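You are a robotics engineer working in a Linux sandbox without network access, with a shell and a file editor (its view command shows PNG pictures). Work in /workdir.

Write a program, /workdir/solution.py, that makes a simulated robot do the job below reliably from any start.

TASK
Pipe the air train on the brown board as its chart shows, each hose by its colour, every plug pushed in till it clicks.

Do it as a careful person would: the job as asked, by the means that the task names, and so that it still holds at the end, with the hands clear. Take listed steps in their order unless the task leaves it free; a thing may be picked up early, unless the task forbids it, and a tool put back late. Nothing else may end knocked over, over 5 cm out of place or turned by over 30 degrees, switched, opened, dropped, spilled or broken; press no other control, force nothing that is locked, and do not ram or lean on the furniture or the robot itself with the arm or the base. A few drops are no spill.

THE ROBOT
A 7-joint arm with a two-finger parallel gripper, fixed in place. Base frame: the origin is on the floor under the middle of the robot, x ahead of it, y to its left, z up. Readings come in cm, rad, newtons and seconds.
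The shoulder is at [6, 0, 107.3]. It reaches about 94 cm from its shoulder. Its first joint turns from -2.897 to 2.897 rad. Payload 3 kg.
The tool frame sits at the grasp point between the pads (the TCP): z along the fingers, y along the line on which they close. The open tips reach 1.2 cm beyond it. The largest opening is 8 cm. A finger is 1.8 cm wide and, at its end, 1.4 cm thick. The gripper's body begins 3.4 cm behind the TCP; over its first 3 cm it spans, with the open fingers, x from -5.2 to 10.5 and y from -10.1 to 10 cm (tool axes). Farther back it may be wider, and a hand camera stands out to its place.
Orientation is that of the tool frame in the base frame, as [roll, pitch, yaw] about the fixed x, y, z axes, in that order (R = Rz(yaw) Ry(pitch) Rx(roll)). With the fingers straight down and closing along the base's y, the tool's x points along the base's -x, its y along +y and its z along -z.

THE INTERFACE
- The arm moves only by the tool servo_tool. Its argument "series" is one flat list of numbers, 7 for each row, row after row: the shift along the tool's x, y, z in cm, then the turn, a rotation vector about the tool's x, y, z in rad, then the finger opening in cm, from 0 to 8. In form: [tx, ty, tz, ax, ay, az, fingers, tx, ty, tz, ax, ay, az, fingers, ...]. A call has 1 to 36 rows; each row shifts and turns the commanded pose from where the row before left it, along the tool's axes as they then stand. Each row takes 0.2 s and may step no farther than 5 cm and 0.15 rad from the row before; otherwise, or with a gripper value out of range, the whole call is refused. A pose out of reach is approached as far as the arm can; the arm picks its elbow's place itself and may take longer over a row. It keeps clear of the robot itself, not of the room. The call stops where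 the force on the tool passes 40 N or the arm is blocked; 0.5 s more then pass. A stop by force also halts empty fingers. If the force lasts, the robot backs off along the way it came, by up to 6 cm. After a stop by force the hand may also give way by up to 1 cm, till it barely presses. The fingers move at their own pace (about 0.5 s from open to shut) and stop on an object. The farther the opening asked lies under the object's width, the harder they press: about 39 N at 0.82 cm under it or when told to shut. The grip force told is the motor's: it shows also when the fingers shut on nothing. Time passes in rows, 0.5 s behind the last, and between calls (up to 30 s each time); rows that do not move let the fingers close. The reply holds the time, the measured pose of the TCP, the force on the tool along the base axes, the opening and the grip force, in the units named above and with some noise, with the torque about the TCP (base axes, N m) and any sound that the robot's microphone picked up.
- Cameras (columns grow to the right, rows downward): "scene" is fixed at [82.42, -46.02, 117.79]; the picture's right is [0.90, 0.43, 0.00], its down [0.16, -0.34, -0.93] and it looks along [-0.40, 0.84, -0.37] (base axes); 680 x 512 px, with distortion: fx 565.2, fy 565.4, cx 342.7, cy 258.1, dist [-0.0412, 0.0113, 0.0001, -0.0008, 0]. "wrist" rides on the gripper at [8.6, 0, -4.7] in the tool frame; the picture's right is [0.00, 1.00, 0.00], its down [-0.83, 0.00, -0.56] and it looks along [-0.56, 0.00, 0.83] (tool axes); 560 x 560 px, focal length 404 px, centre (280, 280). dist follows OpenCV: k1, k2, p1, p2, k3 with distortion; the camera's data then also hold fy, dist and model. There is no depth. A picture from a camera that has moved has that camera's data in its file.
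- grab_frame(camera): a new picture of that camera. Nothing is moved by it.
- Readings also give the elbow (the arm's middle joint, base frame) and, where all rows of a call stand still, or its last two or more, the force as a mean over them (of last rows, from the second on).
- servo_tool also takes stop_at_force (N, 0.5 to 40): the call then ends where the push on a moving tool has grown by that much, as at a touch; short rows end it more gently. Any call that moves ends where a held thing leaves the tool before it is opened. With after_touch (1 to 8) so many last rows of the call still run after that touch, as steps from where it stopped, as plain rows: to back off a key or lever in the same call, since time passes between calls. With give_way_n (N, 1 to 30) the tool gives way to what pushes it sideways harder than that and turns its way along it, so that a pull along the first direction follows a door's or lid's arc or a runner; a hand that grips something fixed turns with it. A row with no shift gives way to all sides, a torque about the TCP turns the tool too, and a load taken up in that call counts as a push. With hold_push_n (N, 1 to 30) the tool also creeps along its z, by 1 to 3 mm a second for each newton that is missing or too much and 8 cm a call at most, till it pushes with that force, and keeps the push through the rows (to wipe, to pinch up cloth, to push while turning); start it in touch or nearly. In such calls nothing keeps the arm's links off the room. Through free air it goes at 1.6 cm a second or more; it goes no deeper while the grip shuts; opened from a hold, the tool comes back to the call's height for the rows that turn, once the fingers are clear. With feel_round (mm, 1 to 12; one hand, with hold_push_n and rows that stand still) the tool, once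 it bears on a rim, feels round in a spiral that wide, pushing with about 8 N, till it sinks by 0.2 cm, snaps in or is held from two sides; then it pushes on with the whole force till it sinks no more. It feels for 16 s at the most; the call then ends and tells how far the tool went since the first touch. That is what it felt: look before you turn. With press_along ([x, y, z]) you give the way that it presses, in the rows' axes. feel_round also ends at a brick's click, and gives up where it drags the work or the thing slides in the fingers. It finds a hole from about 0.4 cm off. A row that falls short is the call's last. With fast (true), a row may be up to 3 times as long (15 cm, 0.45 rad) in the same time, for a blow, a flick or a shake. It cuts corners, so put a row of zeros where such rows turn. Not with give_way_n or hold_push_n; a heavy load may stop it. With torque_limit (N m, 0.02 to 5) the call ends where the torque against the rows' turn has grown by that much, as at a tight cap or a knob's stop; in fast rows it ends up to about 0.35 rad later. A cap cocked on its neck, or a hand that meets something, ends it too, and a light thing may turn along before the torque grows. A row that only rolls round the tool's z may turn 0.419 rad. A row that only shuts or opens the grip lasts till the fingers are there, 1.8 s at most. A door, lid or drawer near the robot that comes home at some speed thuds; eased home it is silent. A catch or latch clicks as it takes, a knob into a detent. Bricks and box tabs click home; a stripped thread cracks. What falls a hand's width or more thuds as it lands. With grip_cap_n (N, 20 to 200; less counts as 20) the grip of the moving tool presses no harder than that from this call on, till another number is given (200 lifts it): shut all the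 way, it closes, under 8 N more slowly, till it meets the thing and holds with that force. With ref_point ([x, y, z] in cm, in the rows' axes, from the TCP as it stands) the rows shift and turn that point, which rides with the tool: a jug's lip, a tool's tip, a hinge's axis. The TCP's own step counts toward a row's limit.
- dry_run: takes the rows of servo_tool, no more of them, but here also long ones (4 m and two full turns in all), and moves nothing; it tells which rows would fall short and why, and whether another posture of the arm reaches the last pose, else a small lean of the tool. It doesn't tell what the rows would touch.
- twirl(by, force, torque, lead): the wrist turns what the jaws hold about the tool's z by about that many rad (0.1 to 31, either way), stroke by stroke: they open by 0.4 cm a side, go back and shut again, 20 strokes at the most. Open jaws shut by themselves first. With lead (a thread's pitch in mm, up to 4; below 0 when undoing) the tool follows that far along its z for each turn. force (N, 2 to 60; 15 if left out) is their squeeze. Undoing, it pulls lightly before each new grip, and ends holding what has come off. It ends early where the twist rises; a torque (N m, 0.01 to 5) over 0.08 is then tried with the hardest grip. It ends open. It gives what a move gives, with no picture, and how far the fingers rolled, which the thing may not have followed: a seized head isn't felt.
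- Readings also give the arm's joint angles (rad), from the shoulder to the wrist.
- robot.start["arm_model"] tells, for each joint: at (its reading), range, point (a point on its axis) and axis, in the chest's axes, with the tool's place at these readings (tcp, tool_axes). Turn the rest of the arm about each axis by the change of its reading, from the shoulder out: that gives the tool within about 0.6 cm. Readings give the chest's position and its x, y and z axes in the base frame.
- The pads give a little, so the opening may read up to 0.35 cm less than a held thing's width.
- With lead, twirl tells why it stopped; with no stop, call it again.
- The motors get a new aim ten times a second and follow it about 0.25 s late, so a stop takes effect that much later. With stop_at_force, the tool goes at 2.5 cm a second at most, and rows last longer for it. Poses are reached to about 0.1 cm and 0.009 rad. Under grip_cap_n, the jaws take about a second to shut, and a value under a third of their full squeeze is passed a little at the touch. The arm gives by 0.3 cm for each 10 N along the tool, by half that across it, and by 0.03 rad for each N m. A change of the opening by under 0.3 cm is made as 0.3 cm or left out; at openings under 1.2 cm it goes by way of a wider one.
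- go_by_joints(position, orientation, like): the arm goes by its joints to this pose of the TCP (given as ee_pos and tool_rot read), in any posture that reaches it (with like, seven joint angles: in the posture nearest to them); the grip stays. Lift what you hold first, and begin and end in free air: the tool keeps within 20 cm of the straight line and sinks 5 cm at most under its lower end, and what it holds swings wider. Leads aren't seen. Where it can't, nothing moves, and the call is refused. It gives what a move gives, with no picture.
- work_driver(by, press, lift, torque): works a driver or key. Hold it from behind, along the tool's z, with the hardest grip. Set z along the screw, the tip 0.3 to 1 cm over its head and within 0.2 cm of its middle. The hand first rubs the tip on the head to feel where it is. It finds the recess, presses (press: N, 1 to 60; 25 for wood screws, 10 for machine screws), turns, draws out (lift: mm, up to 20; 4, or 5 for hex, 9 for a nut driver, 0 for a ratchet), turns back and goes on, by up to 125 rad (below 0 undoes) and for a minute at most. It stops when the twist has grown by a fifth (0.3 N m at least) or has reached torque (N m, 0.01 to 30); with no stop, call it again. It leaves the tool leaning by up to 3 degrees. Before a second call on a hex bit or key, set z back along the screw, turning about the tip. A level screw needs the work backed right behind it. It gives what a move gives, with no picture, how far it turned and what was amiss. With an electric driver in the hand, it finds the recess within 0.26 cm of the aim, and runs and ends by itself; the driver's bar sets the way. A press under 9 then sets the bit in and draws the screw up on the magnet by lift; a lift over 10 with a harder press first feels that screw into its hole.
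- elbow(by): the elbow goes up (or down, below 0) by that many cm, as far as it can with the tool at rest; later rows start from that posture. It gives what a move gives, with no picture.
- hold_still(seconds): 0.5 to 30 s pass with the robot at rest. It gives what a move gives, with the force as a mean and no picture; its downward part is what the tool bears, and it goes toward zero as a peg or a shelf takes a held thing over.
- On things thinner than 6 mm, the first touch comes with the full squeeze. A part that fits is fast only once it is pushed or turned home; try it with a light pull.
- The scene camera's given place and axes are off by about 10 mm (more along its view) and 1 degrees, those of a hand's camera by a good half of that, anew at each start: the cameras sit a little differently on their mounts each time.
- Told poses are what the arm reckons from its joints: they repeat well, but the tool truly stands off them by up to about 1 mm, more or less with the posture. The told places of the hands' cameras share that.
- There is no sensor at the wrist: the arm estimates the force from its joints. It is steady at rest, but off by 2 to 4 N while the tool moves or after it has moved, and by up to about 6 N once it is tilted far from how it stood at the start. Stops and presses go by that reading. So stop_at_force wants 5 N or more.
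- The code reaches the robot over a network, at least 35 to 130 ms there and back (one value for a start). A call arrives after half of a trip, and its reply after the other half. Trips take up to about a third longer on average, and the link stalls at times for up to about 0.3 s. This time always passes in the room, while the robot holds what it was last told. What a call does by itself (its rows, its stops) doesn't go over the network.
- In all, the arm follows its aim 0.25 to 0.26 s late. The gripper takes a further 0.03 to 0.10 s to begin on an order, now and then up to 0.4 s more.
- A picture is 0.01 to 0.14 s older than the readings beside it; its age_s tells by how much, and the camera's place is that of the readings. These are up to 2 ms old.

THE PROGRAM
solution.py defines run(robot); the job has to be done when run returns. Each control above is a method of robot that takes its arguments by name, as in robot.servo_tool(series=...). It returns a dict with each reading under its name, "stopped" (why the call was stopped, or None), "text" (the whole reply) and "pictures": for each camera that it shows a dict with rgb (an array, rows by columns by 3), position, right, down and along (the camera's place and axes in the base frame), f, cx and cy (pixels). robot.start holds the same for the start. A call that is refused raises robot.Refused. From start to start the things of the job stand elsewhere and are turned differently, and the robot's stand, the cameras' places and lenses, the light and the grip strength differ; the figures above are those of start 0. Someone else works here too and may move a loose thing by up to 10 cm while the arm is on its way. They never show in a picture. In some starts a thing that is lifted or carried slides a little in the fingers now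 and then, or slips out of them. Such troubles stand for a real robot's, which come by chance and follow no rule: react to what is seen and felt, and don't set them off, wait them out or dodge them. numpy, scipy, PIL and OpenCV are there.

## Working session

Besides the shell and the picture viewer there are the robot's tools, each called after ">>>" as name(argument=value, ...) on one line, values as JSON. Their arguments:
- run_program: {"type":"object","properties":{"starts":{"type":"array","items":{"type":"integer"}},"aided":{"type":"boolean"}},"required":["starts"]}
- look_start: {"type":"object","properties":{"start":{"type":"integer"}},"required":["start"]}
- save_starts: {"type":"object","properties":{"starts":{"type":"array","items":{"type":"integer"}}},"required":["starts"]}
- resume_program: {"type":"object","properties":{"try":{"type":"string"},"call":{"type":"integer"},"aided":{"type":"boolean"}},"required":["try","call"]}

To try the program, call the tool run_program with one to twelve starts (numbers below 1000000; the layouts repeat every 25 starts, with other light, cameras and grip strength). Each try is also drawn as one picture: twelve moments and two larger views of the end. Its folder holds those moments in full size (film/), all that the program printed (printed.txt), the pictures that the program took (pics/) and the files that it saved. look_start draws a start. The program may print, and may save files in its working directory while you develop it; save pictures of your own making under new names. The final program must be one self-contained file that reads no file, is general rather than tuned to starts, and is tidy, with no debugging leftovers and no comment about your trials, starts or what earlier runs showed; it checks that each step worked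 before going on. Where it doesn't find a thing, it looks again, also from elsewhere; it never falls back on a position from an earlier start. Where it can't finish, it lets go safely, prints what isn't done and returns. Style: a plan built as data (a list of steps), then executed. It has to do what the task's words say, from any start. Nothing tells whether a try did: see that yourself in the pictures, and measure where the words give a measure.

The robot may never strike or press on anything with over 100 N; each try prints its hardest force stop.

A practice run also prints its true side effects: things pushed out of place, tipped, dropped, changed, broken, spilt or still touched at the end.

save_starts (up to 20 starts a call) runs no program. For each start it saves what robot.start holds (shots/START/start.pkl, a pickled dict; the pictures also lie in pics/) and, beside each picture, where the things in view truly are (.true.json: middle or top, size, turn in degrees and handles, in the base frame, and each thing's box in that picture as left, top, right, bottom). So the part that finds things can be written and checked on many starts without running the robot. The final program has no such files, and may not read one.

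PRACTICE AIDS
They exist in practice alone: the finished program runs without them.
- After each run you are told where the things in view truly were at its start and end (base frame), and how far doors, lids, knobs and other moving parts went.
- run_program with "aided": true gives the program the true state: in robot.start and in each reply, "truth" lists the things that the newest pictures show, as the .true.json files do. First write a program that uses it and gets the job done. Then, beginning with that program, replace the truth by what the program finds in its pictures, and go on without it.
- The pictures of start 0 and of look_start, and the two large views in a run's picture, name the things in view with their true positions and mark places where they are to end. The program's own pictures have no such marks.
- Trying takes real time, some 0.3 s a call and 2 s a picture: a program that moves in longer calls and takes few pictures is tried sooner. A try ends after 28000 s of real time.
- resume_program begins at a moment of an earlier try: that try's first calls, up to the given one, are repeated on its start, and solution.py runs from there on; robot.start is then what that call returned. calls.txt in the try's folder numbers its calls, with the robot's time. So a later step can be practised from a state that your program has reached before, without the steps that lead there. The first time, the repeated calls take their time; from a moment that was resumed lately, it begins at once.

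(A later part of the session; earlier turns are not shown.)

```bash
cd /workdir && cat dev/src/j_work.py dev/wrap.py dev/show.sh dev/rp.py
```

```text
# ---------------------------------------------------------------- handling

# Tilts of a plug that sticks in its socket, in degrees: about the jaws' line and across it.
ROCKING = [(3, 0), (-3, 0), (0, 2.5), (0, -2.5)]
REST = np.zeros(6)


class Job(Planner):
    """Takes the plugs and seats them. Its way_back holds the poses by which the held hose can be put down."""

    def __init__(self, robot):
        super().__init__(robot)
        self.holding, self.way_back = None, ()

    def reach_for(self, grasp, postures):
        """Brings the open hand before a grasp, in the first of the postures that the arm can get into."""
        self.arm.grip(grasp.opening)
        for posture in postures:
            with suppress(NoWay):
                return self.arm.travel(grasp.before, postures=[posture])
        self.missed.append(grasp)
        raise NoWay("the arm can't get to the hose")

    def close_on(self, colour, grasp, least, most):
        """Moves in and shuts the fingers on something of about that width."""
        arm = self.arm
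        self.missed.append(grasp)
        arm.line([Pose(grasp.pose.p - 1.5 * grasp.approach, grasp.pose.R)], stop_at_force=12)
        arm.line([grasp.pose], step=0.3, stop_at_force=12)
        if np.linalg.norm(arm.pose.p - grasp.pose.p) > 0.45:
            raise Trouble("the open hand stopped short of its grasp")
        arm.grip(0.0)
        if not least < arm.width < most:
            raise Trouble(f"the fingers closed to {arm.width:.2f} cm")
        self.holding, self.missed = colour, []

    def let_go(self, opening, way):
        """Opens the fingers and draws the hand back."""
        self.arm.grip(opening)
        self.holding, self.way_back = None, ()
        self.arm.line([Pose(self.arm.pose.p - 6 * way, self.arm.pose.R)], step=1.0)

    def move_hose(self, colour):
        """Brings a hose whose plugs can't be grasped slantwise to a better place."""
        arm, (handle, grasp, postures, way) = self.arm, self.choose_move(colour)
        self.tried[colour].append(handle.point)
        self.reach_for(grasp, postures)
        if misfit([arm.view()], colour, handle.point[None])[0] > 0.6:
            raise Trouble(f"the {colour} hose is no longer where it was")
        self.close_on(colour, grasp, 0.25, 2 * handle.radius + 0.4)
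        self.way_back = (way[0], grasp.pose)
        arm.line(way[:1], step=1.0)
        arm.travel(way[-2], [way[1:-2]], hose=colour)
        arm.line([raised(way[-1], 0.1)], step=0.5, stop_at_force=10)
        self.ends[colour] = [end.moved(compose(way[-1], inverse(grasp.pose))) for end in self.ends[colour]]
        self.let_go(grasp.opening, unit(way[-1].R[:, 2] - UP * (way[-1].p[2] < 3)))

    def prepare(self, colour):
        """Finds a plug of the hose to take, and moves the hose if need be. Returns the pick and the views."""
        for _ in range(4):
            views = self.locate(colour)
            if pick := self.choose_pick(colour):
                return pick, views
            if not self.seated & set(CHART[colour]):
                self.move_hose(colour)
            elif pick := self.choose_reseat(colour):
                return pick, views
        raise Trouble(f"no plug of the {colour} hose can be grasped")

    def in_hand(self, colour, expected, wary=True):
        """Looks at the held plug, and gives it in the tool's axes. If wary, a blur or a slight turn isn't believed."""
        view = self.arm.view()
        plug, sharp = fit_held(view, expected.moved(view.tool))
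        held = plug.moved(inverse(view.tool))
        if likeness([view], colour, *plug) < 0.55 or not 2.85 < held.tip @ held.axis < 4.5:
            raise Trouble(f"the {colour} plug doesn't sit right in the fingers")
        if wary and sharp < 28:
            return expected
        turned = held.axis - expected.axis
        return Plug(held.tip, unit(expected.axis + turned * (ramp(np.linalg.norm(turned), 0.06, 0.04) if wary else 1)))

    def take(self, colour, pick, views):
        """Takes the plug and holds it upright before its socket. Returns how it is held."""
        arm, grasp, plug = self.arm, pick.grasp, skewed(pick.plug, pick.grasp.way, pick.skew)
        self.reach_for(grasp, pick.postures)
        if not pick.out_of:
            if not (seen := last_look(views, arm.view(), colour, pick.plug)):
                raise Trouble(f"the {colour} plug is no longer where it was")
            plug, slant = skewed(seen, grasp.way, pick.skew), np.arcsin(plug.axis @ grasp.pose.R[:, 2])
            grasp = plug_grasp(plug, grasp.way, slant, grasp.opening)
        self.close_on(colour, grasp, 1.2, 1.7)
        tip, axis = plug.moved(inverse(arm.pose))
        held = Plug(tip * [1, 0, 1], unit(axis * [1, 0, 1]))
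        goal = upright(held, pick.yaw, SOCKETS[pick.socket] + WAITING)
        ways = carry_ways(grasp, plug, goal, pick.out_of)
        if pick.out_of:
            self.note_out(colour, pick.out_of)
            down = plug_grasp(self.resting_places(colour, pick.hang[0])[0], -UP).pose
            self.way_back = (ways[0][-2], raised(down, 14), raised(down, 3), down)
        else:
            self.in_hand(colour, held)
            self.way_back = (*ways[0][-3::-1], raised(grasp.pose, 0.3))
        arm.line(ways[0][:1], step=0.5 if pick.out_of else 1.0)
        arm.travel(goal, [way[1:-1] for way in ways], load=[held.tip], hose=colour)
        return self.in_hand(colour, held)

    def press(self, rows, force, **options):
        """Presses the held plug down through the rows; true once it has clicked."""
        arm = self.arm
        arm.servo(rows, hold_push_n=force, press_along=(-UP @ arm.pose.R).tolist(), **options)
        if arm.width < 1.1:
            raise Trouble(f"the {self.holding} plug left the fingers")
        return "snap" in arm.sounds

    def try_socket(self, held, socket, yaw, wide):
        """Sets the pin on the hole, feels for that within wide (mm) if need be, and pushes. True if it clicks."""
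        arm, face = self.arm, SOCKETS[socket]

        def entered():
            return held.moved(arm.pose).tip[2] < face[2] - 0.3

        for _ in range(2):
            arm.line([upright(held, yaw, face + 0.3 * UP)], step=0.5)
        arm.sounds = ""
        arm.line([upright(held, yaw, face - 0.7 * UP)], step=0.12, stop_at_force=8)
        clicked = not entered() and self.press([REST] * 4, 13)
        if not clicked and not entered():
            clicked = self.press([REST] * 4, 12, feel_round=wide)
            arm.line([upright(held, yaw, held.moved(arm.pose).tip)])
        if clicked or not entered():
            return clicked
        clicked, tilt = self.press([REST] * 6, 24), np.zeros(3)
        for pitch, roll in ROCKING:
            rock = np.radians(pitch * np.array([0, 1, 0]) + roll * np.cross(held.axis, [0, 1, 0])) - tilt
            count, tilt = int(np.ceil(np.linalg.norm(rock) / 0.012)), tilt + rock
            rows = [np.r_[0, 0, 0, rock / count]] * count + [REST] * 2
            clicked = clicked or self.press(rows, 27, ref_point=held.at(0.6).tolist())
        return clicked

    def push_home(self, colour, held, socket, yaw):
        """Brings the pin over the hole and pushes till the plug clicks; where it doesn't, lifts it and looks again."""
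        arm, face = self.arm, SOCKETS[socket]
        if not arm.line([upright(held, yaw, face + shift) for shift in ([0, -4, 1.5], [0, 0, 1.2])], step=1.0):
            raise Trouble(f"the way to {socket} was blocked ({arm.reading['stopped']})")
        for attempt, wide in enumerate((4, 4, 7, 9)):
            held = self.in_hand(colour, held, wary=not attempt)
            if self.try_socket(held, socket, yaw, wide):
                return
            arm.line([upright(held, yaw, held.moved(arm.pose).tip), upright(held, yaw, face + 1.4 * UP)], step=0.4)
        raise Trouble(f"the {colour} plug doesn't click in {socket}")

    def plug_in(self, colour):
        """Takes one plug of the hose and seats it."""
        pick, views = self.prepare(colour)
        socket, yaw = pick.socket, pick.yaw
        self.push_home(colour, self.take(colour, pick, views), socket, yaw)
        self.note_in(colour, socket, None if pick.hang is None else hanging_place(socket, yaw, pick.hang))
        self.let_go(2.1, heading(yaw) - 0.4 * UP)
        print(f"{colour} plug clicked into {socket}")

    def pipe(self, colour):
        for _ in range(5):
            if self.free_sockets(colour):
                self.plug_in(colour)
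        if self.free_sockets(colour):
            raise Trouble("its second plug stays out of the hand's reach")

    def inspect(self, colour):
        """Looks at the hose's plugs, and seats any that has come out."""
        self.pipe(colour)
        middle = np.mean([SOCKETS[socket] for socket in CHART[colour]], axis=0)
        self.confirm(colour, self.look_round(middle + 2 * UP, FROM_FRONT, 30))

    def put_back(self):
        """Puts down what the hand holds, if anything, and clears the hand."""
        arm = self.arm
        if self.way_back and arm.width > 0.25:
            with suppress(Trouble):
                if 9 < arm.pose.p[2] < 19 and gap(arm.pose.p * [1, 1, 0], BOARD) < 0.1:
                    arm.line([Pose(arm.pose.p + shift, arm.pose.R) for shift in ([0, 0, 2.5], [0, -9, 3])], step=0.7)
                arm.travel(self.way_back[-2], [self.way_back[:-2]], hose=self.holding)
            arrived = np.linalg.norm(arm.pose.p - self.way_back[-2].p) < 2
            down = self.way_back[-1] if arrived else Pose(np.r_[arm.pose.p[:2], 3], arm.pose.R)
            arm.line([down], step=0.7, stop_at_force=10)
        if arm.opening < 8:
            self.let_go(min(8.0, max(arm.opening, arm.width + 1.2)), arm.pose.R[:, 2])

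    def park(self):
        self.arm.grip(8.0)
        self.arm.travel(Pose(np.array([18, -22, 34.0]), frame(-UP, -heading(0))))


# ---------------------------------------------------------------- the plan

Step = namedtuple("Step", "name action arguments tries")


def execute(job, plan):
    """Runs the steps in order, each till it works or its tries are used up. Returns those that never worked."""
    failed = []
    for step in plan:
        for _ in range(step.tries):
            try:
                step.action(job, *step.arguments)
                break
            except Exception as trouble:
                print(f"{step.name}: {trouble}")
                job.put_back()
        else:
            failed.append(step)
    return failed


def run(robot):
    job = Job(robot)
    survey = [Step("find the board", Job.find_board, (), 2),
              Step("measure the board", Job.measure_board, (), 2),
              Step("find the hoses", Job.find_hoses, (), 2)]
    if not any(execute(job, [step]) for step in survey):
        order = job.order()
        execute(job, [*(Step(f"pipe the {colour} hose", Job.pipe, (colour,), 7) for colour in order),
                      *(Step(f"check the {colour} hose", Job.inspect, (colour,), 3) for colour in order),
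                      Step("draw the hand clear", Job.park, (), 2)])
    missing = [f"{colour} in {socket}" for colour in CHART for socket in job.free_sockets(colour)]
    print("not done: " + ", ".join(missing) if missing else "all nine plugs are in")


# ======== development wrapper (not part of the final program)
import pickle as _pk, time as _tm, traceback as _tb, builtins as _bi
np.set_printoptions(precision=2, suppress=True, linewidth=200)
_LOG = {'views': [], 'events': [], 'joints': []}
_OUT = open('dbg.txt', 'w')
_S = {}
def dbg(*a):
    _bi.print('[%4.0f #%d v%d]' % (_S['arm'].reading['clock'] if 'arm' in _S else 0, _S.get('n', 0), len(_LOG['views'])), *a, file=_OUT); _OUT.flush()
def print(*a):
    import sys
    if sys.exc_info()[0] and not issubclass(sys.exc_info()[0], Trouble): dbg(_tb.format_exc()[-900:]); _S.setdefault('said', []).append('BUG')
    dbg('>>', *a); _S.setdefault('said', []).append(' '.join(map(str, a)))
class _Spy:
    def __init__(s, r): s._r = r; s.start = r.start; s.Refused = r.Refused
    def __getattr__(s, name):
        f = getattr(s._r, name)
        def g(**kw):
            q0 = _S.get('q')
            try: rep = f(**kw)
            except s.Refused as e:
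                _LOG['joints'].append((q0, kw, None)); dbg('   refused', np.array(q0 or 0), np.array(kw.get('like', 0))); raise
            _S['n'] = _S.get('n', 0) + 1; _S['q'] = rep.get('joint angles', q0)
            if name == 'go_by_joints':
                _LOG['joints'].append((q0, kw, _S['q']))
                if np.abs(np.array(_S['q']) - kw['like']).max() > 0.3: dbg('   other posture', np.array(kw['like']), np.array(_S['q']))
            if rep.get('truth'): _S['truth'] = rep['truth']
            h = [l for l in rep['text'].split('\n') if l.startswith('heard')]
            st = rep.get('stopped') or ''
            if (h and h != ['heard: snap']) or (st and 'sank and bears' not in st and not ('as much as was asked' in st and _S.get('ins'))): dbg('   !', name, h, st[:110], rep.get('force'), 'w', rep.get('opening'))
            return rep
        return g
def _wrap(cls, name, after, before=None):
    f = getattr(cls, name)
    def g(self, *a, **k):
        if before: before(self, a)
        t = _tm.process_time(); r = f(self, *a, **k); after(self, r, a, _tm.process_time() - t); return r
    setattr(cls, name, g)
def _tr(colour):
    o = _S['arm'].origin
    return [(o.R.T @ (np.array(t['centre']) - o.p)).round(1).tolist() for t in _S.get('truth', []) if t['name'] == colour + ' hose plug']
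def _state(job): return dict(seated=set(job.seated), ends={c: [(e.plug and tuple(e.plug), e.line) for e in es] for c, es in job.ends.items()}, hanging=dict(job.hanging), arches=dict(job.arm.arches), under=set(job.under), awkward2={c: list(x) for c, x in job.awkward.items()}, tried={c: list(x) for c, x in job.tried.items()}, origin=tuple(job.arm.origin), mount=tuple(job.arm.mount), offsets=[tuple(x) for x in job.arm.camera_offsets[-5:]], n=_S.get('n'), v=len(_LOG['views']), q=job.arm.joints, opening=job.arm.opening, reading={k: job.arm.reading[k] for k in ('ee_pos', 'tool_rot', 'joint angles', 'opening')})
def _v(s, v, a, t):
    _S['arm'] = s; v.index = len(_LOG['views']); _LOG['views'].append(dict(camera=tuple(v.camera), tool=tuple(v.tool), opening=v.opening, origin=tuple(s.origin), truth=_S.get('truth'), f=v.focal))
_wrap(Arm, 'view', _v)
_wrap(Job, 'measure_board', lambda s, r, a, t: dbg('board', s.arm.origin.p, 'shoulder', s.arm.kinematics.shoulder, 'mount', s.arm.mount.p))
def _e(e): return (e.plug and (e.plug.at(2.4).round(1).tolist(), e.plug.axis.round(2).tolist()), len(e.line), e.plug and abs(e.plug.axis[2]) < 0.5 and e.hang[::2].round(1).tolist())
def _sg(s, r, a, t): _LOG['events'].append(('sight', a[0], [v.index for v in a[1]], a[2], _state(s)))
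_wrap(Job, 'sight', _sg)
def _lo(s, r, a, t):
    _LOG['events'].append(('located', a[0], [v.index for v in r], _state(s)))
    es = s.ends[a[0]]; tr = _tr(a[0])
    err = [round(float(min([np.linalg.norm(e.plug.at(2.4) - x) for x in tr], default=-1)), 1) for e in es if e.plug]
    dbg('located', a[0], [v.index for v in r], *map(_e, es), 'err', err, *(['truth', tr] if len(err) < len(s.free_sockets(a[0])) or max(err) > 0.35 else []))
_wrap(Job, 'locate', _lo, lambda s, a: _LOG['events'].append(('locate', a[0], _state(s))))
_wrap(Job, 'find_hoses', lambda s, r, a, t: dbg('survey', {c: [(bool(e.plug), len(e.line)) for e in es] for c, es in s.ends.items()}, s.under))
def _pk_(s, r, a, t):
    if not r and t > 8: dbg(' no pick %.0fs' % t)
    if r: dbg(' pick', r.plug.at(2.4), 'way', r.grasp.way, 'skew', r.skew, 'slant %.0f' % np.degrees(np.arcsin(skewed(r.plug, r.grasp.way, r.skew).axis @ r.grasp.pose.R[:, 2])), r.grasp.opening, 'room %.1f' % r.grasp.room(s.obstacles()), 'hose %.2f' % min(r.grasp.hose_room(e.line[:12]) for e in s.ends[a[0]]), r.socket, '%.0f' % np.degrees(r.yaw), r.hang if r.hang is not None else '', '%.0fs' % t)
_wrap(Job, 'choose_pick', _pk_)
_wrap(Job, 'choose_reseat', lambda s, r, a, t: dbg(' RESEAT', s.awkward[a[0]][-1], r and (r.out_of, r.grasp.way, r.hang, r.socket, '%.0f' % np.degrees(r.yaw), hanging_place(r.socket, r.yaw, r.hang)), '%.0fs' % t))
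_wrap(Job, 'choose_move', lambda s, r, a, t: dbg(' MOVE arc', r[0].arc, r[0].point, 'z', r[1].pose.R[:, 2], 'by', r[3][-1].p - r[1].pose.p, 'turn %.0f' % np.degrees(Rot.from_matrix(r[3][-1].R @ r[1].pose.R.T).as_rotvec()[2]), 'top %.0f' % max(x.p[2] for x in r[3]), '%.0fs' % t))
_fh = fit_held
def fit_held(v, e):
    r = _fh(v, e); _S['fit'] = (r[0].moved(inverse(v.tool)), r[1]); return r
def _ih(s, r, a, t):
    _LOG['events'].append(('held', a[0], len(_LOG['views']) - 1, tuple(a[1]), tuple(r)))
    d = r.tip - a[1].tip; th = lambda p: np.degrees(np.arctan2(p.axis[2], p.axis[0]))
    if (np.linalg.norm(d) > 0.25 or abs(th(r) - th(a[1])) > 1.5 or _S['fit'][1] < 28) and s.arm.pose.p[2] > 11: dbg('   held change', d, 'th %.1f>%.1f (%.1f) sharp %.0f' % (th(a[1]), th(r), th(_S['fit'][0]), _S['fit'][1]), 'w', s.arm.width)
_wrap(Job, 'in_hand', _ih)
def _tk(s, r, a, t): _S['ins'] = (r, a[1].socket, a[1].yaw); _S['tips'] = []
_wrap(Job, 'take', _tk)
def _sv(s, r, a, t):
    if _S.get('ins') and s.opening == 0:
        held = Plug(*[e for e in _LOG['events'] if e[0] == 'held'][-1][4]); p = held.moved(s.pose); x = p.tip - SOCKETS[_S['ins'][1]]
        if x[2] < 0.15: _S['tips'].append(x)
    elif s.opening and _S.get('ins'):
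        r = _S['ins']; T = _S['tips']; _S['ins'] = None
        dbg('  into', r[1], 'depths', np.array([-x[2] for x in T]), 'off', T and np.array([T[-1] @ heading(r[2] - np.pi / 2), T[-1] @ heading(r[2])]))
_wrap(Arm, 'servo', _sv)
def _st(s, r, a, t):
    if r is not True and r is not np.True_ and (r is not None or len(s.seated) == 9): dbg('   stands?', a[0], a[1], r, [v.index for v in a[2]])
_wrap(Job, 'stands', _st)
_run = run
def run(robot):
    _LOG['start'] = {k: v for k, v in robot.start.items() if k not in ('pictures', 'truth')}
    try: _run(_Spy(robot))
    except Exception: dbg(_tb.format_exc()); _S.setdefault('said', []).append('CRASH ' + _tb.format_exc()[-300:])
    _pk.dump(_LOG, open('log.pkl', 'wb'))
    _bi.print(' | '.join(x for x in _S.get('said', []) if 'clicked into' not in x)[-300:])
#!/bin/sh
# compact dbg view: dev/show.sh RUN [from [to]]
grep -v "clicked into" /workdir/runs/$1/dbg.txt | sed -E 's/ +/ /g; s/\[ /[/g; s/ \]/]/g; s/, /,/g; s/stopped in row [0-9]+: //; s/the force on the tool changed by as much as was asked.*ro /touch /' | cut -c1-${W:-190} | sed -n "${2:-1},${3:-\$}p"
# replay helper: R=Run('runs/016_start0'); R.view(k); job,seen=R.job(event_index)
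exec(open('/workdir/dev/ld2.py').read())
import os
class FakeRobot:
    class Refused(Exception): pass
    def __init__(s,start): s.start=start
class Run:
    def __init__(s,d):
        if not d.startswith('/'): d='/workdir/runs/'+d.replace('runs/','')
        s.d=d; s.log=pickle.load(open(d+'/log.pkl','rb')); s.files=sorted([f for f in glob.glob(d+'/pics/*_wrist.png') if not os.path.basename(f).startswith('000')],key=lambda f:int(os.path.basename(f).split('_')[0]))
        s.start=s.log.get('start') or pickle.load(open('/workdir/shots/%d/start.pkl'%(int(d.split('start')[1])%25),'rb'))
    def view(s,k):
        x=s.log['views'][k]; v=View(dict(rgb=cv2.imread(s.files[k])[...,::-1].copy(),f=x['f'],cx=280.,cy=280.),Pose(*x['camera']),Pose(*x['tool']),x['opening']); v.index=k; v.truth=x['truth']; v.origin=Pose(*x['origin']); return v
    def sights(s): return [e for e in s.log['events'] if e[0]=='sight']
    def mk(s,st):
        j=Job(FakeRobot(s.start)); j.arm.work_in(Pose(*st['origin'])); j.seated=set(st['seated']); j.hanging.update(st['hanging']); j.awkward.update(st.get('awkward2',{})); j.tried.update(st.get('tried',{})); j.arm.arches={'black':PUMP_OUTLET+[[-1,0,3],[-3,0,4]],**st['arches']}; j.under=st['under']
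        j.ends={c:[End(p and Plug(*p),l) for p,l in es] for c,es in st['ends'].items()}
        j.arm.mount=Pose(*st['mount']); j.arm.reading=dict(s.start,**st['reading']); j.arm.opening=st['opening']
        return j
    def located(s,v0):
        "job as after the locate whose first view is v0"
        e=[e for e in s.log['events'] if e[0]=='located' and e[2] and e[2][0]==v0][0]
        return s.mk(e[3]),e[1],[s.view(k) for k in e[2]]
    def sighted(s,v0):
        e=[e for e in s.sights() if e[2] and e[2][0]==v0][0]
        return s.mk(e[4]),e[1],[s.view(k) for k in e[2]],e[3]
    def mont(s,ks,out='/workdir/tmp/m.png',cols=4,scale=0.6): mont([s.files[k] for k in ks],out,cols,scale)

class SimRobot:
    "kinematic stand-in: joints follow orders"
    class Refused(Exception): pass
    def __init__(s,start,q,verbose=True):
        s.start=start; s.k=Kinematics(start,SAME); s.q=np.array(q,float); s.w=8.; s.verbose=verbose; s.moves=[]
        p,R,_,_=s.k.forward(s.q); s.pose=Pose(p[0],R[0])
    def ik(s,pose):
        for _ in range(15):
            e,J=s.k._miss(s.q[None],pose.p,pose.R); w=np.array([1,1,1,30,30,30.]); e,J=e[0,:6]*w,J[0,:6]*w[:,None]
            s.q=np.clip(s.q-np.linalg.solve(J.T@J+np.eye(7),J.T@e),s.k.low,s.k.high)
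        s.pose=pose
    def reply(s): return {'ee_pos':s.pose.p,'tool_rot':Rot.from_matrix(s.pose.R).as_euler('xyz'),'joint angles':s.q.copy(),'opening':s.w,'stopped':None,'text':''}
    def go_by_joints(s,position,orientation,like):
        s.moves.append((s.q.copy(),np.array(like)))
        s.q=np.array(like); s.ik(Pose(np.array(position),Rot.from_euler('xyz',orientation).as_matrix()))
        if s.verbose: print('   go',s.q.round(2),np.round(position,1))
        return s.reply()
    def servo_tool(s,series,**k):
        for r in np.reshape(series,(-1,7)): s.ik(compose(s.pose,Pose(r[:3],turn(r[3:6])))); s.w=max(r[6],1.38)
        return s.reply()
    def hold_still(s,seconds): return s.reply()
def simulate(j,start,verbose=True):
    j.arm.robot=SimRobot(start,j.arm.joints,verbose); j.arm.reading=j.arm.robot.reply(); return j.arm.robot
```

```bash
cd /workdir && ls runs | tail -30; for s in 29 35; do echo == $s; W=200 dev/show.sh 028_start$s | grep -v refused | grep -v '^ '; done
```

```text
024_start8
024_start9
025_start9
026_start0
026_start14
026_start2
026_start3
026_start4
026_start8
027_start10
027_start11
027_start12
027_start26
027_start30
027_start31
027_start32
027_start34
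027_start38
028_start25
028_start27
028_start28
028_start29
028_start33
028_start35
028_start36
028_start37
028_start39
028_start51
028_start56
028_start57
== 29
[36 #33 v9] board [31.7 47. 74.03] shoulder [15.01 -51.42 33.26] mount [-0.9 -0.19 -0.15]
[71 #61 v17] survey {'red': [(True,38),(True,38)],'yellow': [(True,38),(True,38)],'green': [(True,38),(True,38)],'blue': [(True,38),(True,38)],'black': [(True,38)]} set()
[94 #71 v20] located red [17,18,19] (([4.1,-15.9,0.8],[0.9,-0.43,-0.03]),38,[4.6,-5.7]) (([6.9,-11.9,0.8],[0.91,-0.42,-0.03]),38,[-7.1,-7.0]) err [0.2,0.2]
[94 #71 v20] pick [4.12 -15.87 0.78] way [0.02 0.11 -0.99] skew -8 slant 45 3.4 room 0.7 hose 0.80 FOAM IN -40 [4.62 0. -5.69] 1s
[129 #92 v22] other posture [0.75 0.01 0.05 2.55 2.38 -0.16 -2.] [0.09 0.01 0.7 2.54 2.42 -0.16 -2.06]
[131 #93 v22] other posture [0.58 0. 0.21 2.55 2.39 -0.15 -1.99] [0.09 0. 0.71 2.57 2.29 -0.15 -1.87]
[132 #94 v22] other posture [1.56 0.07 -0.75 2.51 2.36 -0.21 -1.83] [0.97 0.04 -0.1 2.6 1.96 -0.23 -1.39]
[139 #96 v22] >> pipe the red hose: the arm finds no clear way to its next pose
[151 #105 v22] ! servo_tool [] touch [-0.1,-0.8,0.7] w 1.38
[168 #118 v25] located red [22,23,24] (([4.3,-16.0,0.8],[0.95,-0.29,-0.05]),38,[3.6,-5.1]) (([6.0,-14.6,0.7],[0.88,-0.48,-0.03]),38,[-6.3,-6.3]) err [0.2,0.1]
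[168 #118 v25] MOVE arc 19 [-13.27 -9.34 0.32] z [0. 0. -1.] by [4.27 -5.69 0.78] turn 15 top 30 4s
[214 #147 v29] located red [26,27,28] (([7.9,-8.7,0.9],[0.73,0.68,-0.02]),38,[1.8,-4.0]) err [0.2] truth [[7.9,-8.8,0.7],[-2.3,-18.4,-20.5]]
[214 #147 v29] MOVE arc 14 [-4.33 -19.8 0.32] z [0. 0. -1.] by [-4.67 4.77 0.78] turn 43 top 30 3s
[234 #158 v30] ! go_by_joints [] the force on the tool passed its limit at 44 N (the readings are from after the stop); the commanded pose is n [1.3,0.6,-1.8] w 0.47
[235 #158 v30] >> pipe the red hose: a move ended early (the force on the tool passed its limit at 44 N (the readings are from after the stop); the commanded pose is now the measured one)
[256 #174 v33] located red [30,31,32] (([-0.2,-7.6,0.9],[0.34,0.94,-0.09]),38,[-3.9,-6.8]) (([-6.8,-7.5,0.9],[-0.56,0.83,-0.01]),38,[3.3,-4.0]) err [0.1,0.2]
[256 #174 v33] pick [-0.15 -7.62 0.89] way [-0.03 -0.08 -1.] skew 0 slant 45 3.4 room 0.7 hose 0.72 FOAM IN 50 [-3.91 0. -6.82] 1s
[297 #202 v37] into FOAM IN depths [0.22 0.87 1.46] off [-0.03 -0.11]
[318 #218 v40] located red [37,38,39] (([20.8,-5.3,3.6],[0.07,0.1,-0.99]),38,np.False_) err [0.1]
[318 #218 v40] pick [20.76 -5.28 3.61] way [-0.01 1. 0.1] skew 16 slant 49 3.4 room 0.4 hose 0.55 FLOW OUT 20 1s
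[360 #247 v44] into FLOW OUT depths [0.19 0.68 0.83 1.41] off [-0.04 -0.02]
[379 #261 v47] located yellow [44,45,46] (([16.1,-9.2,0.9],[-0.97,-0.24,-0.05]),38,[6.3,-7.2]) (([16.7,-14.0,0.9],[-0.97,-0.25,-0.05]),38,[-5.5,-5.1]) err [0.2,0.2]
[379 #261 v47] pick [16.7 -14.04 0.88] way [-0. 0.21 -0.98] skew 8 slant 45 2.4 room 0.9 hose 1.36 FOAM OUT 50 [-5.5 0. -5.15] 1s
[412 #283 v50] held change [0.02 -0.16 0.15] th 44.4>41.9 (41.1) sharp 34 w 1.38
[424 #291 v51] into FOAM OUT depths [0.46 1.47] off [0.06 -0.08]
[440 #305 v54] located yellow [51,52,53] (([25.2,-3.7,7.3],[0.18,0.15,-0.97]),14,np.False_) err [0.0]
[440 #305 v54] pick [25.2 -3.71 7.31] way [-0.13 0.98 0.12] skew 8 slant 45 3.4 room 0.4 hose 0.46 TRAP IN 10 0s
[462 #322 v57] held change [-0.04 0.09 0.36] th 45.1>49.5 (49.5) sharp 34 w 1.38
[475 #331 v58] into TRAP IN depths [0.38 1.02 1.46] off [-0. -0.07]
[494 #347 v61] located green [58,59,60] (([65.2,-13.3,1.0],[0.65,-0.75,0.14]),38,[4.7,-4.4]) (([63.2,-13.9,0.9],[0.26,-0.97,-0.05]),38,[-2.3,-4.0]) err [0.1,0.1]
[494 #347 v61] MOVE arc 8 [58.35 -5.65 0.32] z [-0.28 0.32 -0.91] by [2.54 1.51 -0.] turn 12 top 6 3s
[533 #372 v65] located green [62,63,64] (([67.7,-10.5,1.0],[0.49,-0.87,-0.07]),38,[-2.5,-4.0]) (([69.6,-9.5,1.0],[0.84,-0.52,0.13]),38,[5.1,-4.8]) err [0.1,0.1]
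[533 #372 v65] MOVE arc 11 [58.58 -2.41 0.32] z [-0.35 0.24 -0.91] by [-52.58 -12.62 0.78] turn 125 top 30 5s
[583 #403 v69] located green [66,67,68] (([13.7,-3.6,2.1],[0.47,0.88,0.1]),38,[-6.6,-6.3]) (([19.1,-7.9,0.8],[0.62,0.79,0.0]),38,[6.5,-6.5]) err [0.1,0.2]
[583 #403 v69] pick [19.09 -7.88 0.83] way [-0.08 0.07 -0.99] skew 0 slant 45 3.4 room 0.5 hose 0.77 METER IN 0 [6.51 0. -6.52] 2s
[627 #432 v73] into METER IN depths [0.46 1.43] off [0.03 -0.06]
[640 #443 v76] located green [73,74,75] (([41.7,0.5,3.4],[-0.19,0.0,-0.98]),38,np.False_) err [0.1]
[640 #443 v76] pick [41.71 0.52 3.36] way [-0.92 0.34 0.18] skew -24 slant 59 3.4 room 0.6 hose 0.56 TRAP OUT 0 1s
[667 #463 v79] held change [0.12 0.16 0.42] th 59.8>60.0 (60.4) sharp 38 w 1.38
[683 #474 v80] into TRAP OUT depths [-0.08 -0.08 0.68 0.67 1.33] off [-0.03 -0.1]
[710 #497 v86] located blue [83,84,85] (([49.0,-2.6,0.8],[-0.68,-0.72,0.11]),38,[6.1,-5.6]) (([52.0,-4.5,0.8],[-0.76,-0.64,0.14]),38,[-5.3,-6.4]) err [0.1,0.0]
[710 #497 v86] pick [51.99 -4.46 0.79] way [-0.17 -0.01 -0.98] skew 0 slant 40 2.4 room 0.8 hose 0.13 DRYER OUT 30 [-5.27 0. -6.39] 0s
[740 #519 v89] held change [-0.15 -0.01 0.21] th 39.9>42.3 (43.6) sharp 36 w 1.4
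[753 #528 v90] into DRYER OUT depths [0.41 0.99 1.44] off [-0.04 -0.1]
[779 #546 v93] located blue [90,91,92] (([7.8,-3.2,5.3],[0.19,0.1,-0.98]),15,np.False_) err [0.1]
[779 #546 v93] pick [7.85 -3.16 5.27] way [0.08 0.99 0.12] skew 0 slant 40 3.4 room 0.4 hose 0.51 FLOW IN -10 0s
[823 #577 v97] into FLOW IN depths [0.36 1.41] off [0.01 0.02]
[844 #593 v100] located black [97,98,99] (([-23.2,-14.1,0.8],[-0.13,-0.99,0.02]),38,[8.5,-6.5]) err [0.2]
[844 #593 v100] pick [-23.25 -14.12 0.79] way [0.1 -0.04 -0.99] skew 0 slant 45 3.4 room 1.1 hose 0.59 DRYER IN 0 2s
[884 #621 v104] into DRYER IN depths [0.36 1.39] off [-0.01 -0.05]
[964 #684 v119] >> all nine plugs are in
== 35
[39 #34 v9] board [31.77 46.94 74.07] shoulder [14.92 -51.41 33.23] mount [-0.17 0.11 -0.28]
[73 #62 v17] survey {'red': [(True,38),(True,38)],'yellow': [(True,38),(True,38)],'green': [(True,38),(True,38)],'blue': [(True,38),(True,38)],'black': [(True,38)]} set()
[98 #72 v20] located red [17,18,19] (([8.4,-14.4,0.8],[1.0,0.04,-0.01]),38,[5.9,-6.8]) (([9.0,-9.6,0.8],[1.0,0.05,-0.04]),38,[-6.0,-5.5]) err [0.2,0.2]
[98 #72 v20] pick [8.36 -14.36 0.77] way [-0.01 -0. -1.] skew 0 slant 45 3.4 room 1.2 hose 0.61 FOAM IN -40 [5.95 0. -6.79] 2s
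[136 #95 v22] other posture [0.7 -0.02 -0.03 2.57 2.63 -0.03 -2.43] [0.39 -0.02 0.28 2.58 2.61 -0.02 -2.41]
[137 #96 v22] other posture [1.22 0.01 -0.52 2.54 2.57 -0.09 -2.3] [0.41 0.01 0.28 2.53 2.61 -0.09 -2.35]
[159 #109 v24] into FOAM IN depths [0.49 1.41] off [0.08 -0.08]
[182 #126 v27] located red [24,25,26] (([30.1,-3.0,5.4],[-0.17,0.14,-0.98]),38,np.False_) err [0.2]
[182 #126 v27] RESEAT [30.09 -3.02 5.42] ('FOAM IN',array([0.,1.,0.]),array([4.29,-3.02,-6.68]),'FOAM IN','-40',array([27.67,-4.9 ,5.42])) 2s
[193 #132 v27] other posture [0.78 -0.02 -0.34 2.65 1.84 0.41 -2.26] [0.46 -0.02 -0.02 2.65 1.83 0.41 -2.25]
[194 #133 v27] other posture [1.04 -0. -0.58 2.64 1.93 0.4 -2.28] [0.47 0. -0.01 2.63 1.93 0.4 -2.28]
[196 #134 v27] other posture [1.3 0.02 -0.81 2.63 2.03 0.4 -2.28] [0.48 0.01 0.01 2.62 2.04 0.38 -2.3]
[198 #135 v27] other posture [0.8 0.02 -0.29 2.62 2.1 0.38 -2.3] [0.49 0.02 0.01 2.61 2.09 0.38 -2.3]
[209 #142 v27] ! servo_tool ['heard: pop'] [0.8,0.9,-2.6] w 1.4
[234 #159 v29] into FOAM IN depths [0.4 0.98 1.37] off [0.05 -0.07]
[252 #172 v32] located red [29,30,31] (([27.6,-5.1,5.3],[-0.02,0.22,-0.98]),14,np.False_) err [0.3]
[252 #172 v32] pick [27.64 -5.09 5.31] way [0. 0.98 0.22] skew 0 slant 45 3.4 room 0.4 hose 0.17 FLOW OUT -10 0s
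[271 #187 v34] other posture [-0.05 -0. 0.77 2.64 1.72 0.08 -1.73] [0.3 -0. 0.43 2.64 1.71 0.09 -1.71]
[278 #191 v34] other posture [-0.22 -0.08 1.07 2.91 0.04 -0.22 0.14] [-0. -0.06 0.95 2.9 0.39 -0.22 -0.14]
[301 #206 v36] into FLOW OUT depths [0.37 1.39] off [0.03 -0.04]
[317 #219 v39] located yellow [36,37,38] (([25.2,-9.9,0.8],[-0.85,-0.52,-0.03]),38,[7.9,-10.7]) (([26.9,-14.0,0.7],[-0.87,-0.49,-0.0]),38,[0.3,-4.0]) err [0.2,0.2]
[317 #219 v39] MOVE arc 18 [44.32 -7.59 0.32] z [0. 0. -1.] by [-4.67 -19.29 -0.] turn -54 top 5 2s
[357 #246 v43] located yellow [40,41,42] (([31.8,-10.2,0.9],[-0.46,0.85,-0.26]),38,[5.3,-4.0]) err [0.1] truth [[37.8,-20.8,-22.1],[31.8,-10.3,0.9]]
[357 #246 v43] pick [31.84 -10.18 0.91] way [0.13 -0.23 -0.96] skew 0 slant 45 3.4 room 1.5 hose 1.39 FOAM OUT 0 [5.26 0. -4.] 2s
[392 #268 v46] held change [0.08 -0.04 0.] th 44.6>41.4 (40.6) sharp 33 w 1.39
[406 #277 v47] into FOAM OUT depths [0.49 0.99 1.42] off [-0. -0.08]
[481 #334 v62] located yellow [59,60,61] (None,50,None) err [] truth [[29.4,8.2,2.3],[29.5,-0.0,12.0]]
[481 #334 v62] RESEAT [34.86 0. 8.1] ('FOAM OUT',array([-0.77,0.64,0.]),array([3.38,-4.03,-4.]),'FOAM OUT','0',array([32.98,-4.03,8.1])) 3s
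[498 #343 v62] ! servo_tool ['heard: pop'] [2.9,-1.0,-4.6] w 1.4
[520 #359 v64] into FOAM OUT depths [0.2 0.83 1.38] off [-0.02 0.01]
[533 #370 v67] located yellow [64,65,66] (([32.4,2.6,10.1],[-0.12,-0.27,-0.96]),18,np.False_) err [0.3]
[533 #370 v67] RESEAT [32.98 -4.03 8.1] ('FOAM OUT',array([-0.64,0.77,0.]),array([0. ,-5.26,-4.]),'FOAM OUT','0',array([29.6 ,-5.26,8.1])) 3s
[547 #377 v67] ! servo_tool ['heard: pop'] [2.2,-0.2,-3.7] w 1.39
[557 #385 v68] held change [-0.1 -0.01 0.1] th 44.8>46.9 (48.3) sharp 32 w 1.39
[574 #395 v69] into FOAM OUT depths [0.49 0.98 1.01 1.44] off [0.03 -0.01]
[588 #407 v72] located yellow [69,70,71] (([36.1,2.1,10.3],[-0.03,0.07,-1.0]),38,np.False_) err [0.2]
[588 #407 v72] pick [36.15 2.08 10.28] way [-0.21 0.98 0.07] skew 0 slant 40 3.4 room 0.8 hose 0.69 TRAP IN 10 4s
[604 #417 v74] held change [0. 0. 0.] th 39.9>39.9 (64.8) sharp 24 w 1.48
[631 #435 v76] into TRAP IN depths [0.29 0.77 1.41] off [-0. 0.02]
[646 #447 v79] located green [76,77,78] (([51.6,-14.3,0.8],[0.15,-0.99,0.0]),38,[5.8,-6.7]) (([56.5,-14.3,0.8],[0.15,-0.99,-0.0]),38,[-6.2,-5.8]) err [0.2,0.3]
[646 #447 v79] pick [56.5 -14.34 0.8] way [-0. 0. -1.] skew 0 slant 45 3.4 room 1.2 hose 0.59 METER IN 50 [-6.17 0. -5.83] 1s
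[681 #472 v83] into METER IN depths [0.41 1.42] off [-0.03 0.01]
[698 #486 v86] located green [83,84,85] (([32.1,-4.5,3.5],[0.15,0.19,-0.97]),16,np.False_) err [0.3]
[698 #486 v86] pick [32.07 -4.54 3.48] way [-0.03 0.98 0.19] skew 24 slant 59 3.4 room 0.8 hose 0.55 TRAP OUT 0 1s
[727 #507 v90] held change [0.07 0.01 -0.03] th 57.9>55.2 (54.1) sharp 36 w 1.4
[737 #514 v90] into TRAP OUT depths [0.22 0.78 0.85 1.47] off [0.02 -0.07]
[756 #529 v93] located blue [90,91,92] (([47.9,-5.2,0.8],[-0.07,-1.0,-0.0]),38,[-6.1,-5.6]) (([43.2,-3.9,0.8],[-0.07,-1.0,0.0]),38,[6.1,-7.0]) err [0.3,0.3]
[756 #529 v93] MOVE arc -2 [47.96 -4.88 0.81] z [0.03 0.42 -0.91] by [7.85 -7.89 0.] turn 18 top 6 5s
[796 #555 v97] located blue [94,95,96] (([55.6,-13.1,0.8],[0.07,-1.0,-0.01]),38,[-8.5,-7.2]) (([41.4,-7.3,0.6],[-0.65,-0.76,-0.02]),38,[8.5,-6.7]) err [0.3,0.2]
[796 #555 v97] pick [55.59 -13.12 0.8] way [-0. 0.01 -1.] skew 0 slant 45 3.4 room 1.3 hose 0.63 DRYER OUT 50 [-8.5 0. -7.2] 1s
[836 #584 v101] into DRYER OUT depths [0.41 1.01 1.4] off [0.02 0.1]
[861 #602 v104] located blue [101,102,103] (([7.5,-3.8,5.4],[0.18,0.15,-0.97]),15,np.False_) err [0.1]
[861 #602 v104] pick [7.53 -3.76 5.43] way [-0.03 0.99 0.15] skew 0 slant 45 3.4 room 0.8 hose 0.07 FLOW IN -10 0s
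[889 #621 v106] other posture [0.21 -0.02 0.73 2.63 -2.69 0.3 -3.46] [0.58 -0.01 0.36 2.63 -2.68 0.3 -3.48]
[899 #628 v108] held change [-0.22 0. 0.16] th 44.9>46.7 (48.4) sharp 34 w 1.4
[907 #633 v108] into FLOW IN depths [0.4 1.38] off [0.03 0.09]
[928 #649 v111] located black [108,109,110] (([-26.7,-11.2,0.8],[-0.09,-1.0,0.02]),38,[8.5,-6.5]) err [0.2]
[928 #649 v111] pick [-26.68 -11.16 0.79] way [-0. -0.02 -1.] skew 0 slant 45 3.4 room 1.1 hose 0.43 DRYER IN 0 2s
[956 #669 v114] held change [-0.27 -0.14 0.32] th 44.7>47.1 (48.4) sharp 36 w 1.39
[968 #677 v115] into DRYER IN depths [0.57 1.39] off [0. 0.06]
[979 #685 v115] other posture [1.43 -0.03 -1. 2.36 0.37 1.51 -0.81] [1.08 -0.02 -0.64 2.36 0.38 1.52 -0.82]
[1004 #701 v118] stands? red FLOW OUT False [115,116,117]
[1004 #701 v118] >> check the red hose: the red plug doesn't stand in FLOW OUT
[1016 #711 v121] located red [118,119,120] (([3.9,0.0,10.3],[-0.03,-0.05,-1.0]),38,np.False_) err [0.3]
[1016 #711 v121] RESEAT [20. 0. 4.6] ('FOAM IN',array([0.5 ,0.87,0.]),array([-5.02,-2.9 ,-7.5]),'FOAM IN','0',array([20.78,-2.9 ,4.6])) 1s
[1031 #720 v121] ! servo_tool ['heard: pop'] [-0.1,-1.5,-2.2] w 1.39
[1041 #727 v122] held change [0.11 -0.11 -0.21] th 45.1>42.1 (41.1) sharp 35 w 1.4
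[1052 #735 v123] into FOAM IN depths [0.45 1.4] off [0.04 0.]
[1096 #769 v132] located red [129,130,131] (([3.9,-0.1,10.6],[0.01,-0.05,-1.0]),38,np.False_) err [0.2]
[1096 #769 v132] pick [3.91 -0.1 10.62] way [0. 1. -0.05] skew 0 slant 45 2.4 room 0.4 hose 0.41 FLOW OUT 0 0s
[1110 #779 v134] held change [0. 0. 0.] th 45.0>45.0 (49.6) sharp 25 w 1.42
[1110 #780 v134] ! servo_tool ['heard: pop'] [2.0,-0.3,-2.3] w 1.42
[1126 #792 v136] into FLOW OUT depths [0.42 1.4] off [0.01 -0.01]
[1205 #855 v151] >> all nine plugs are in
```

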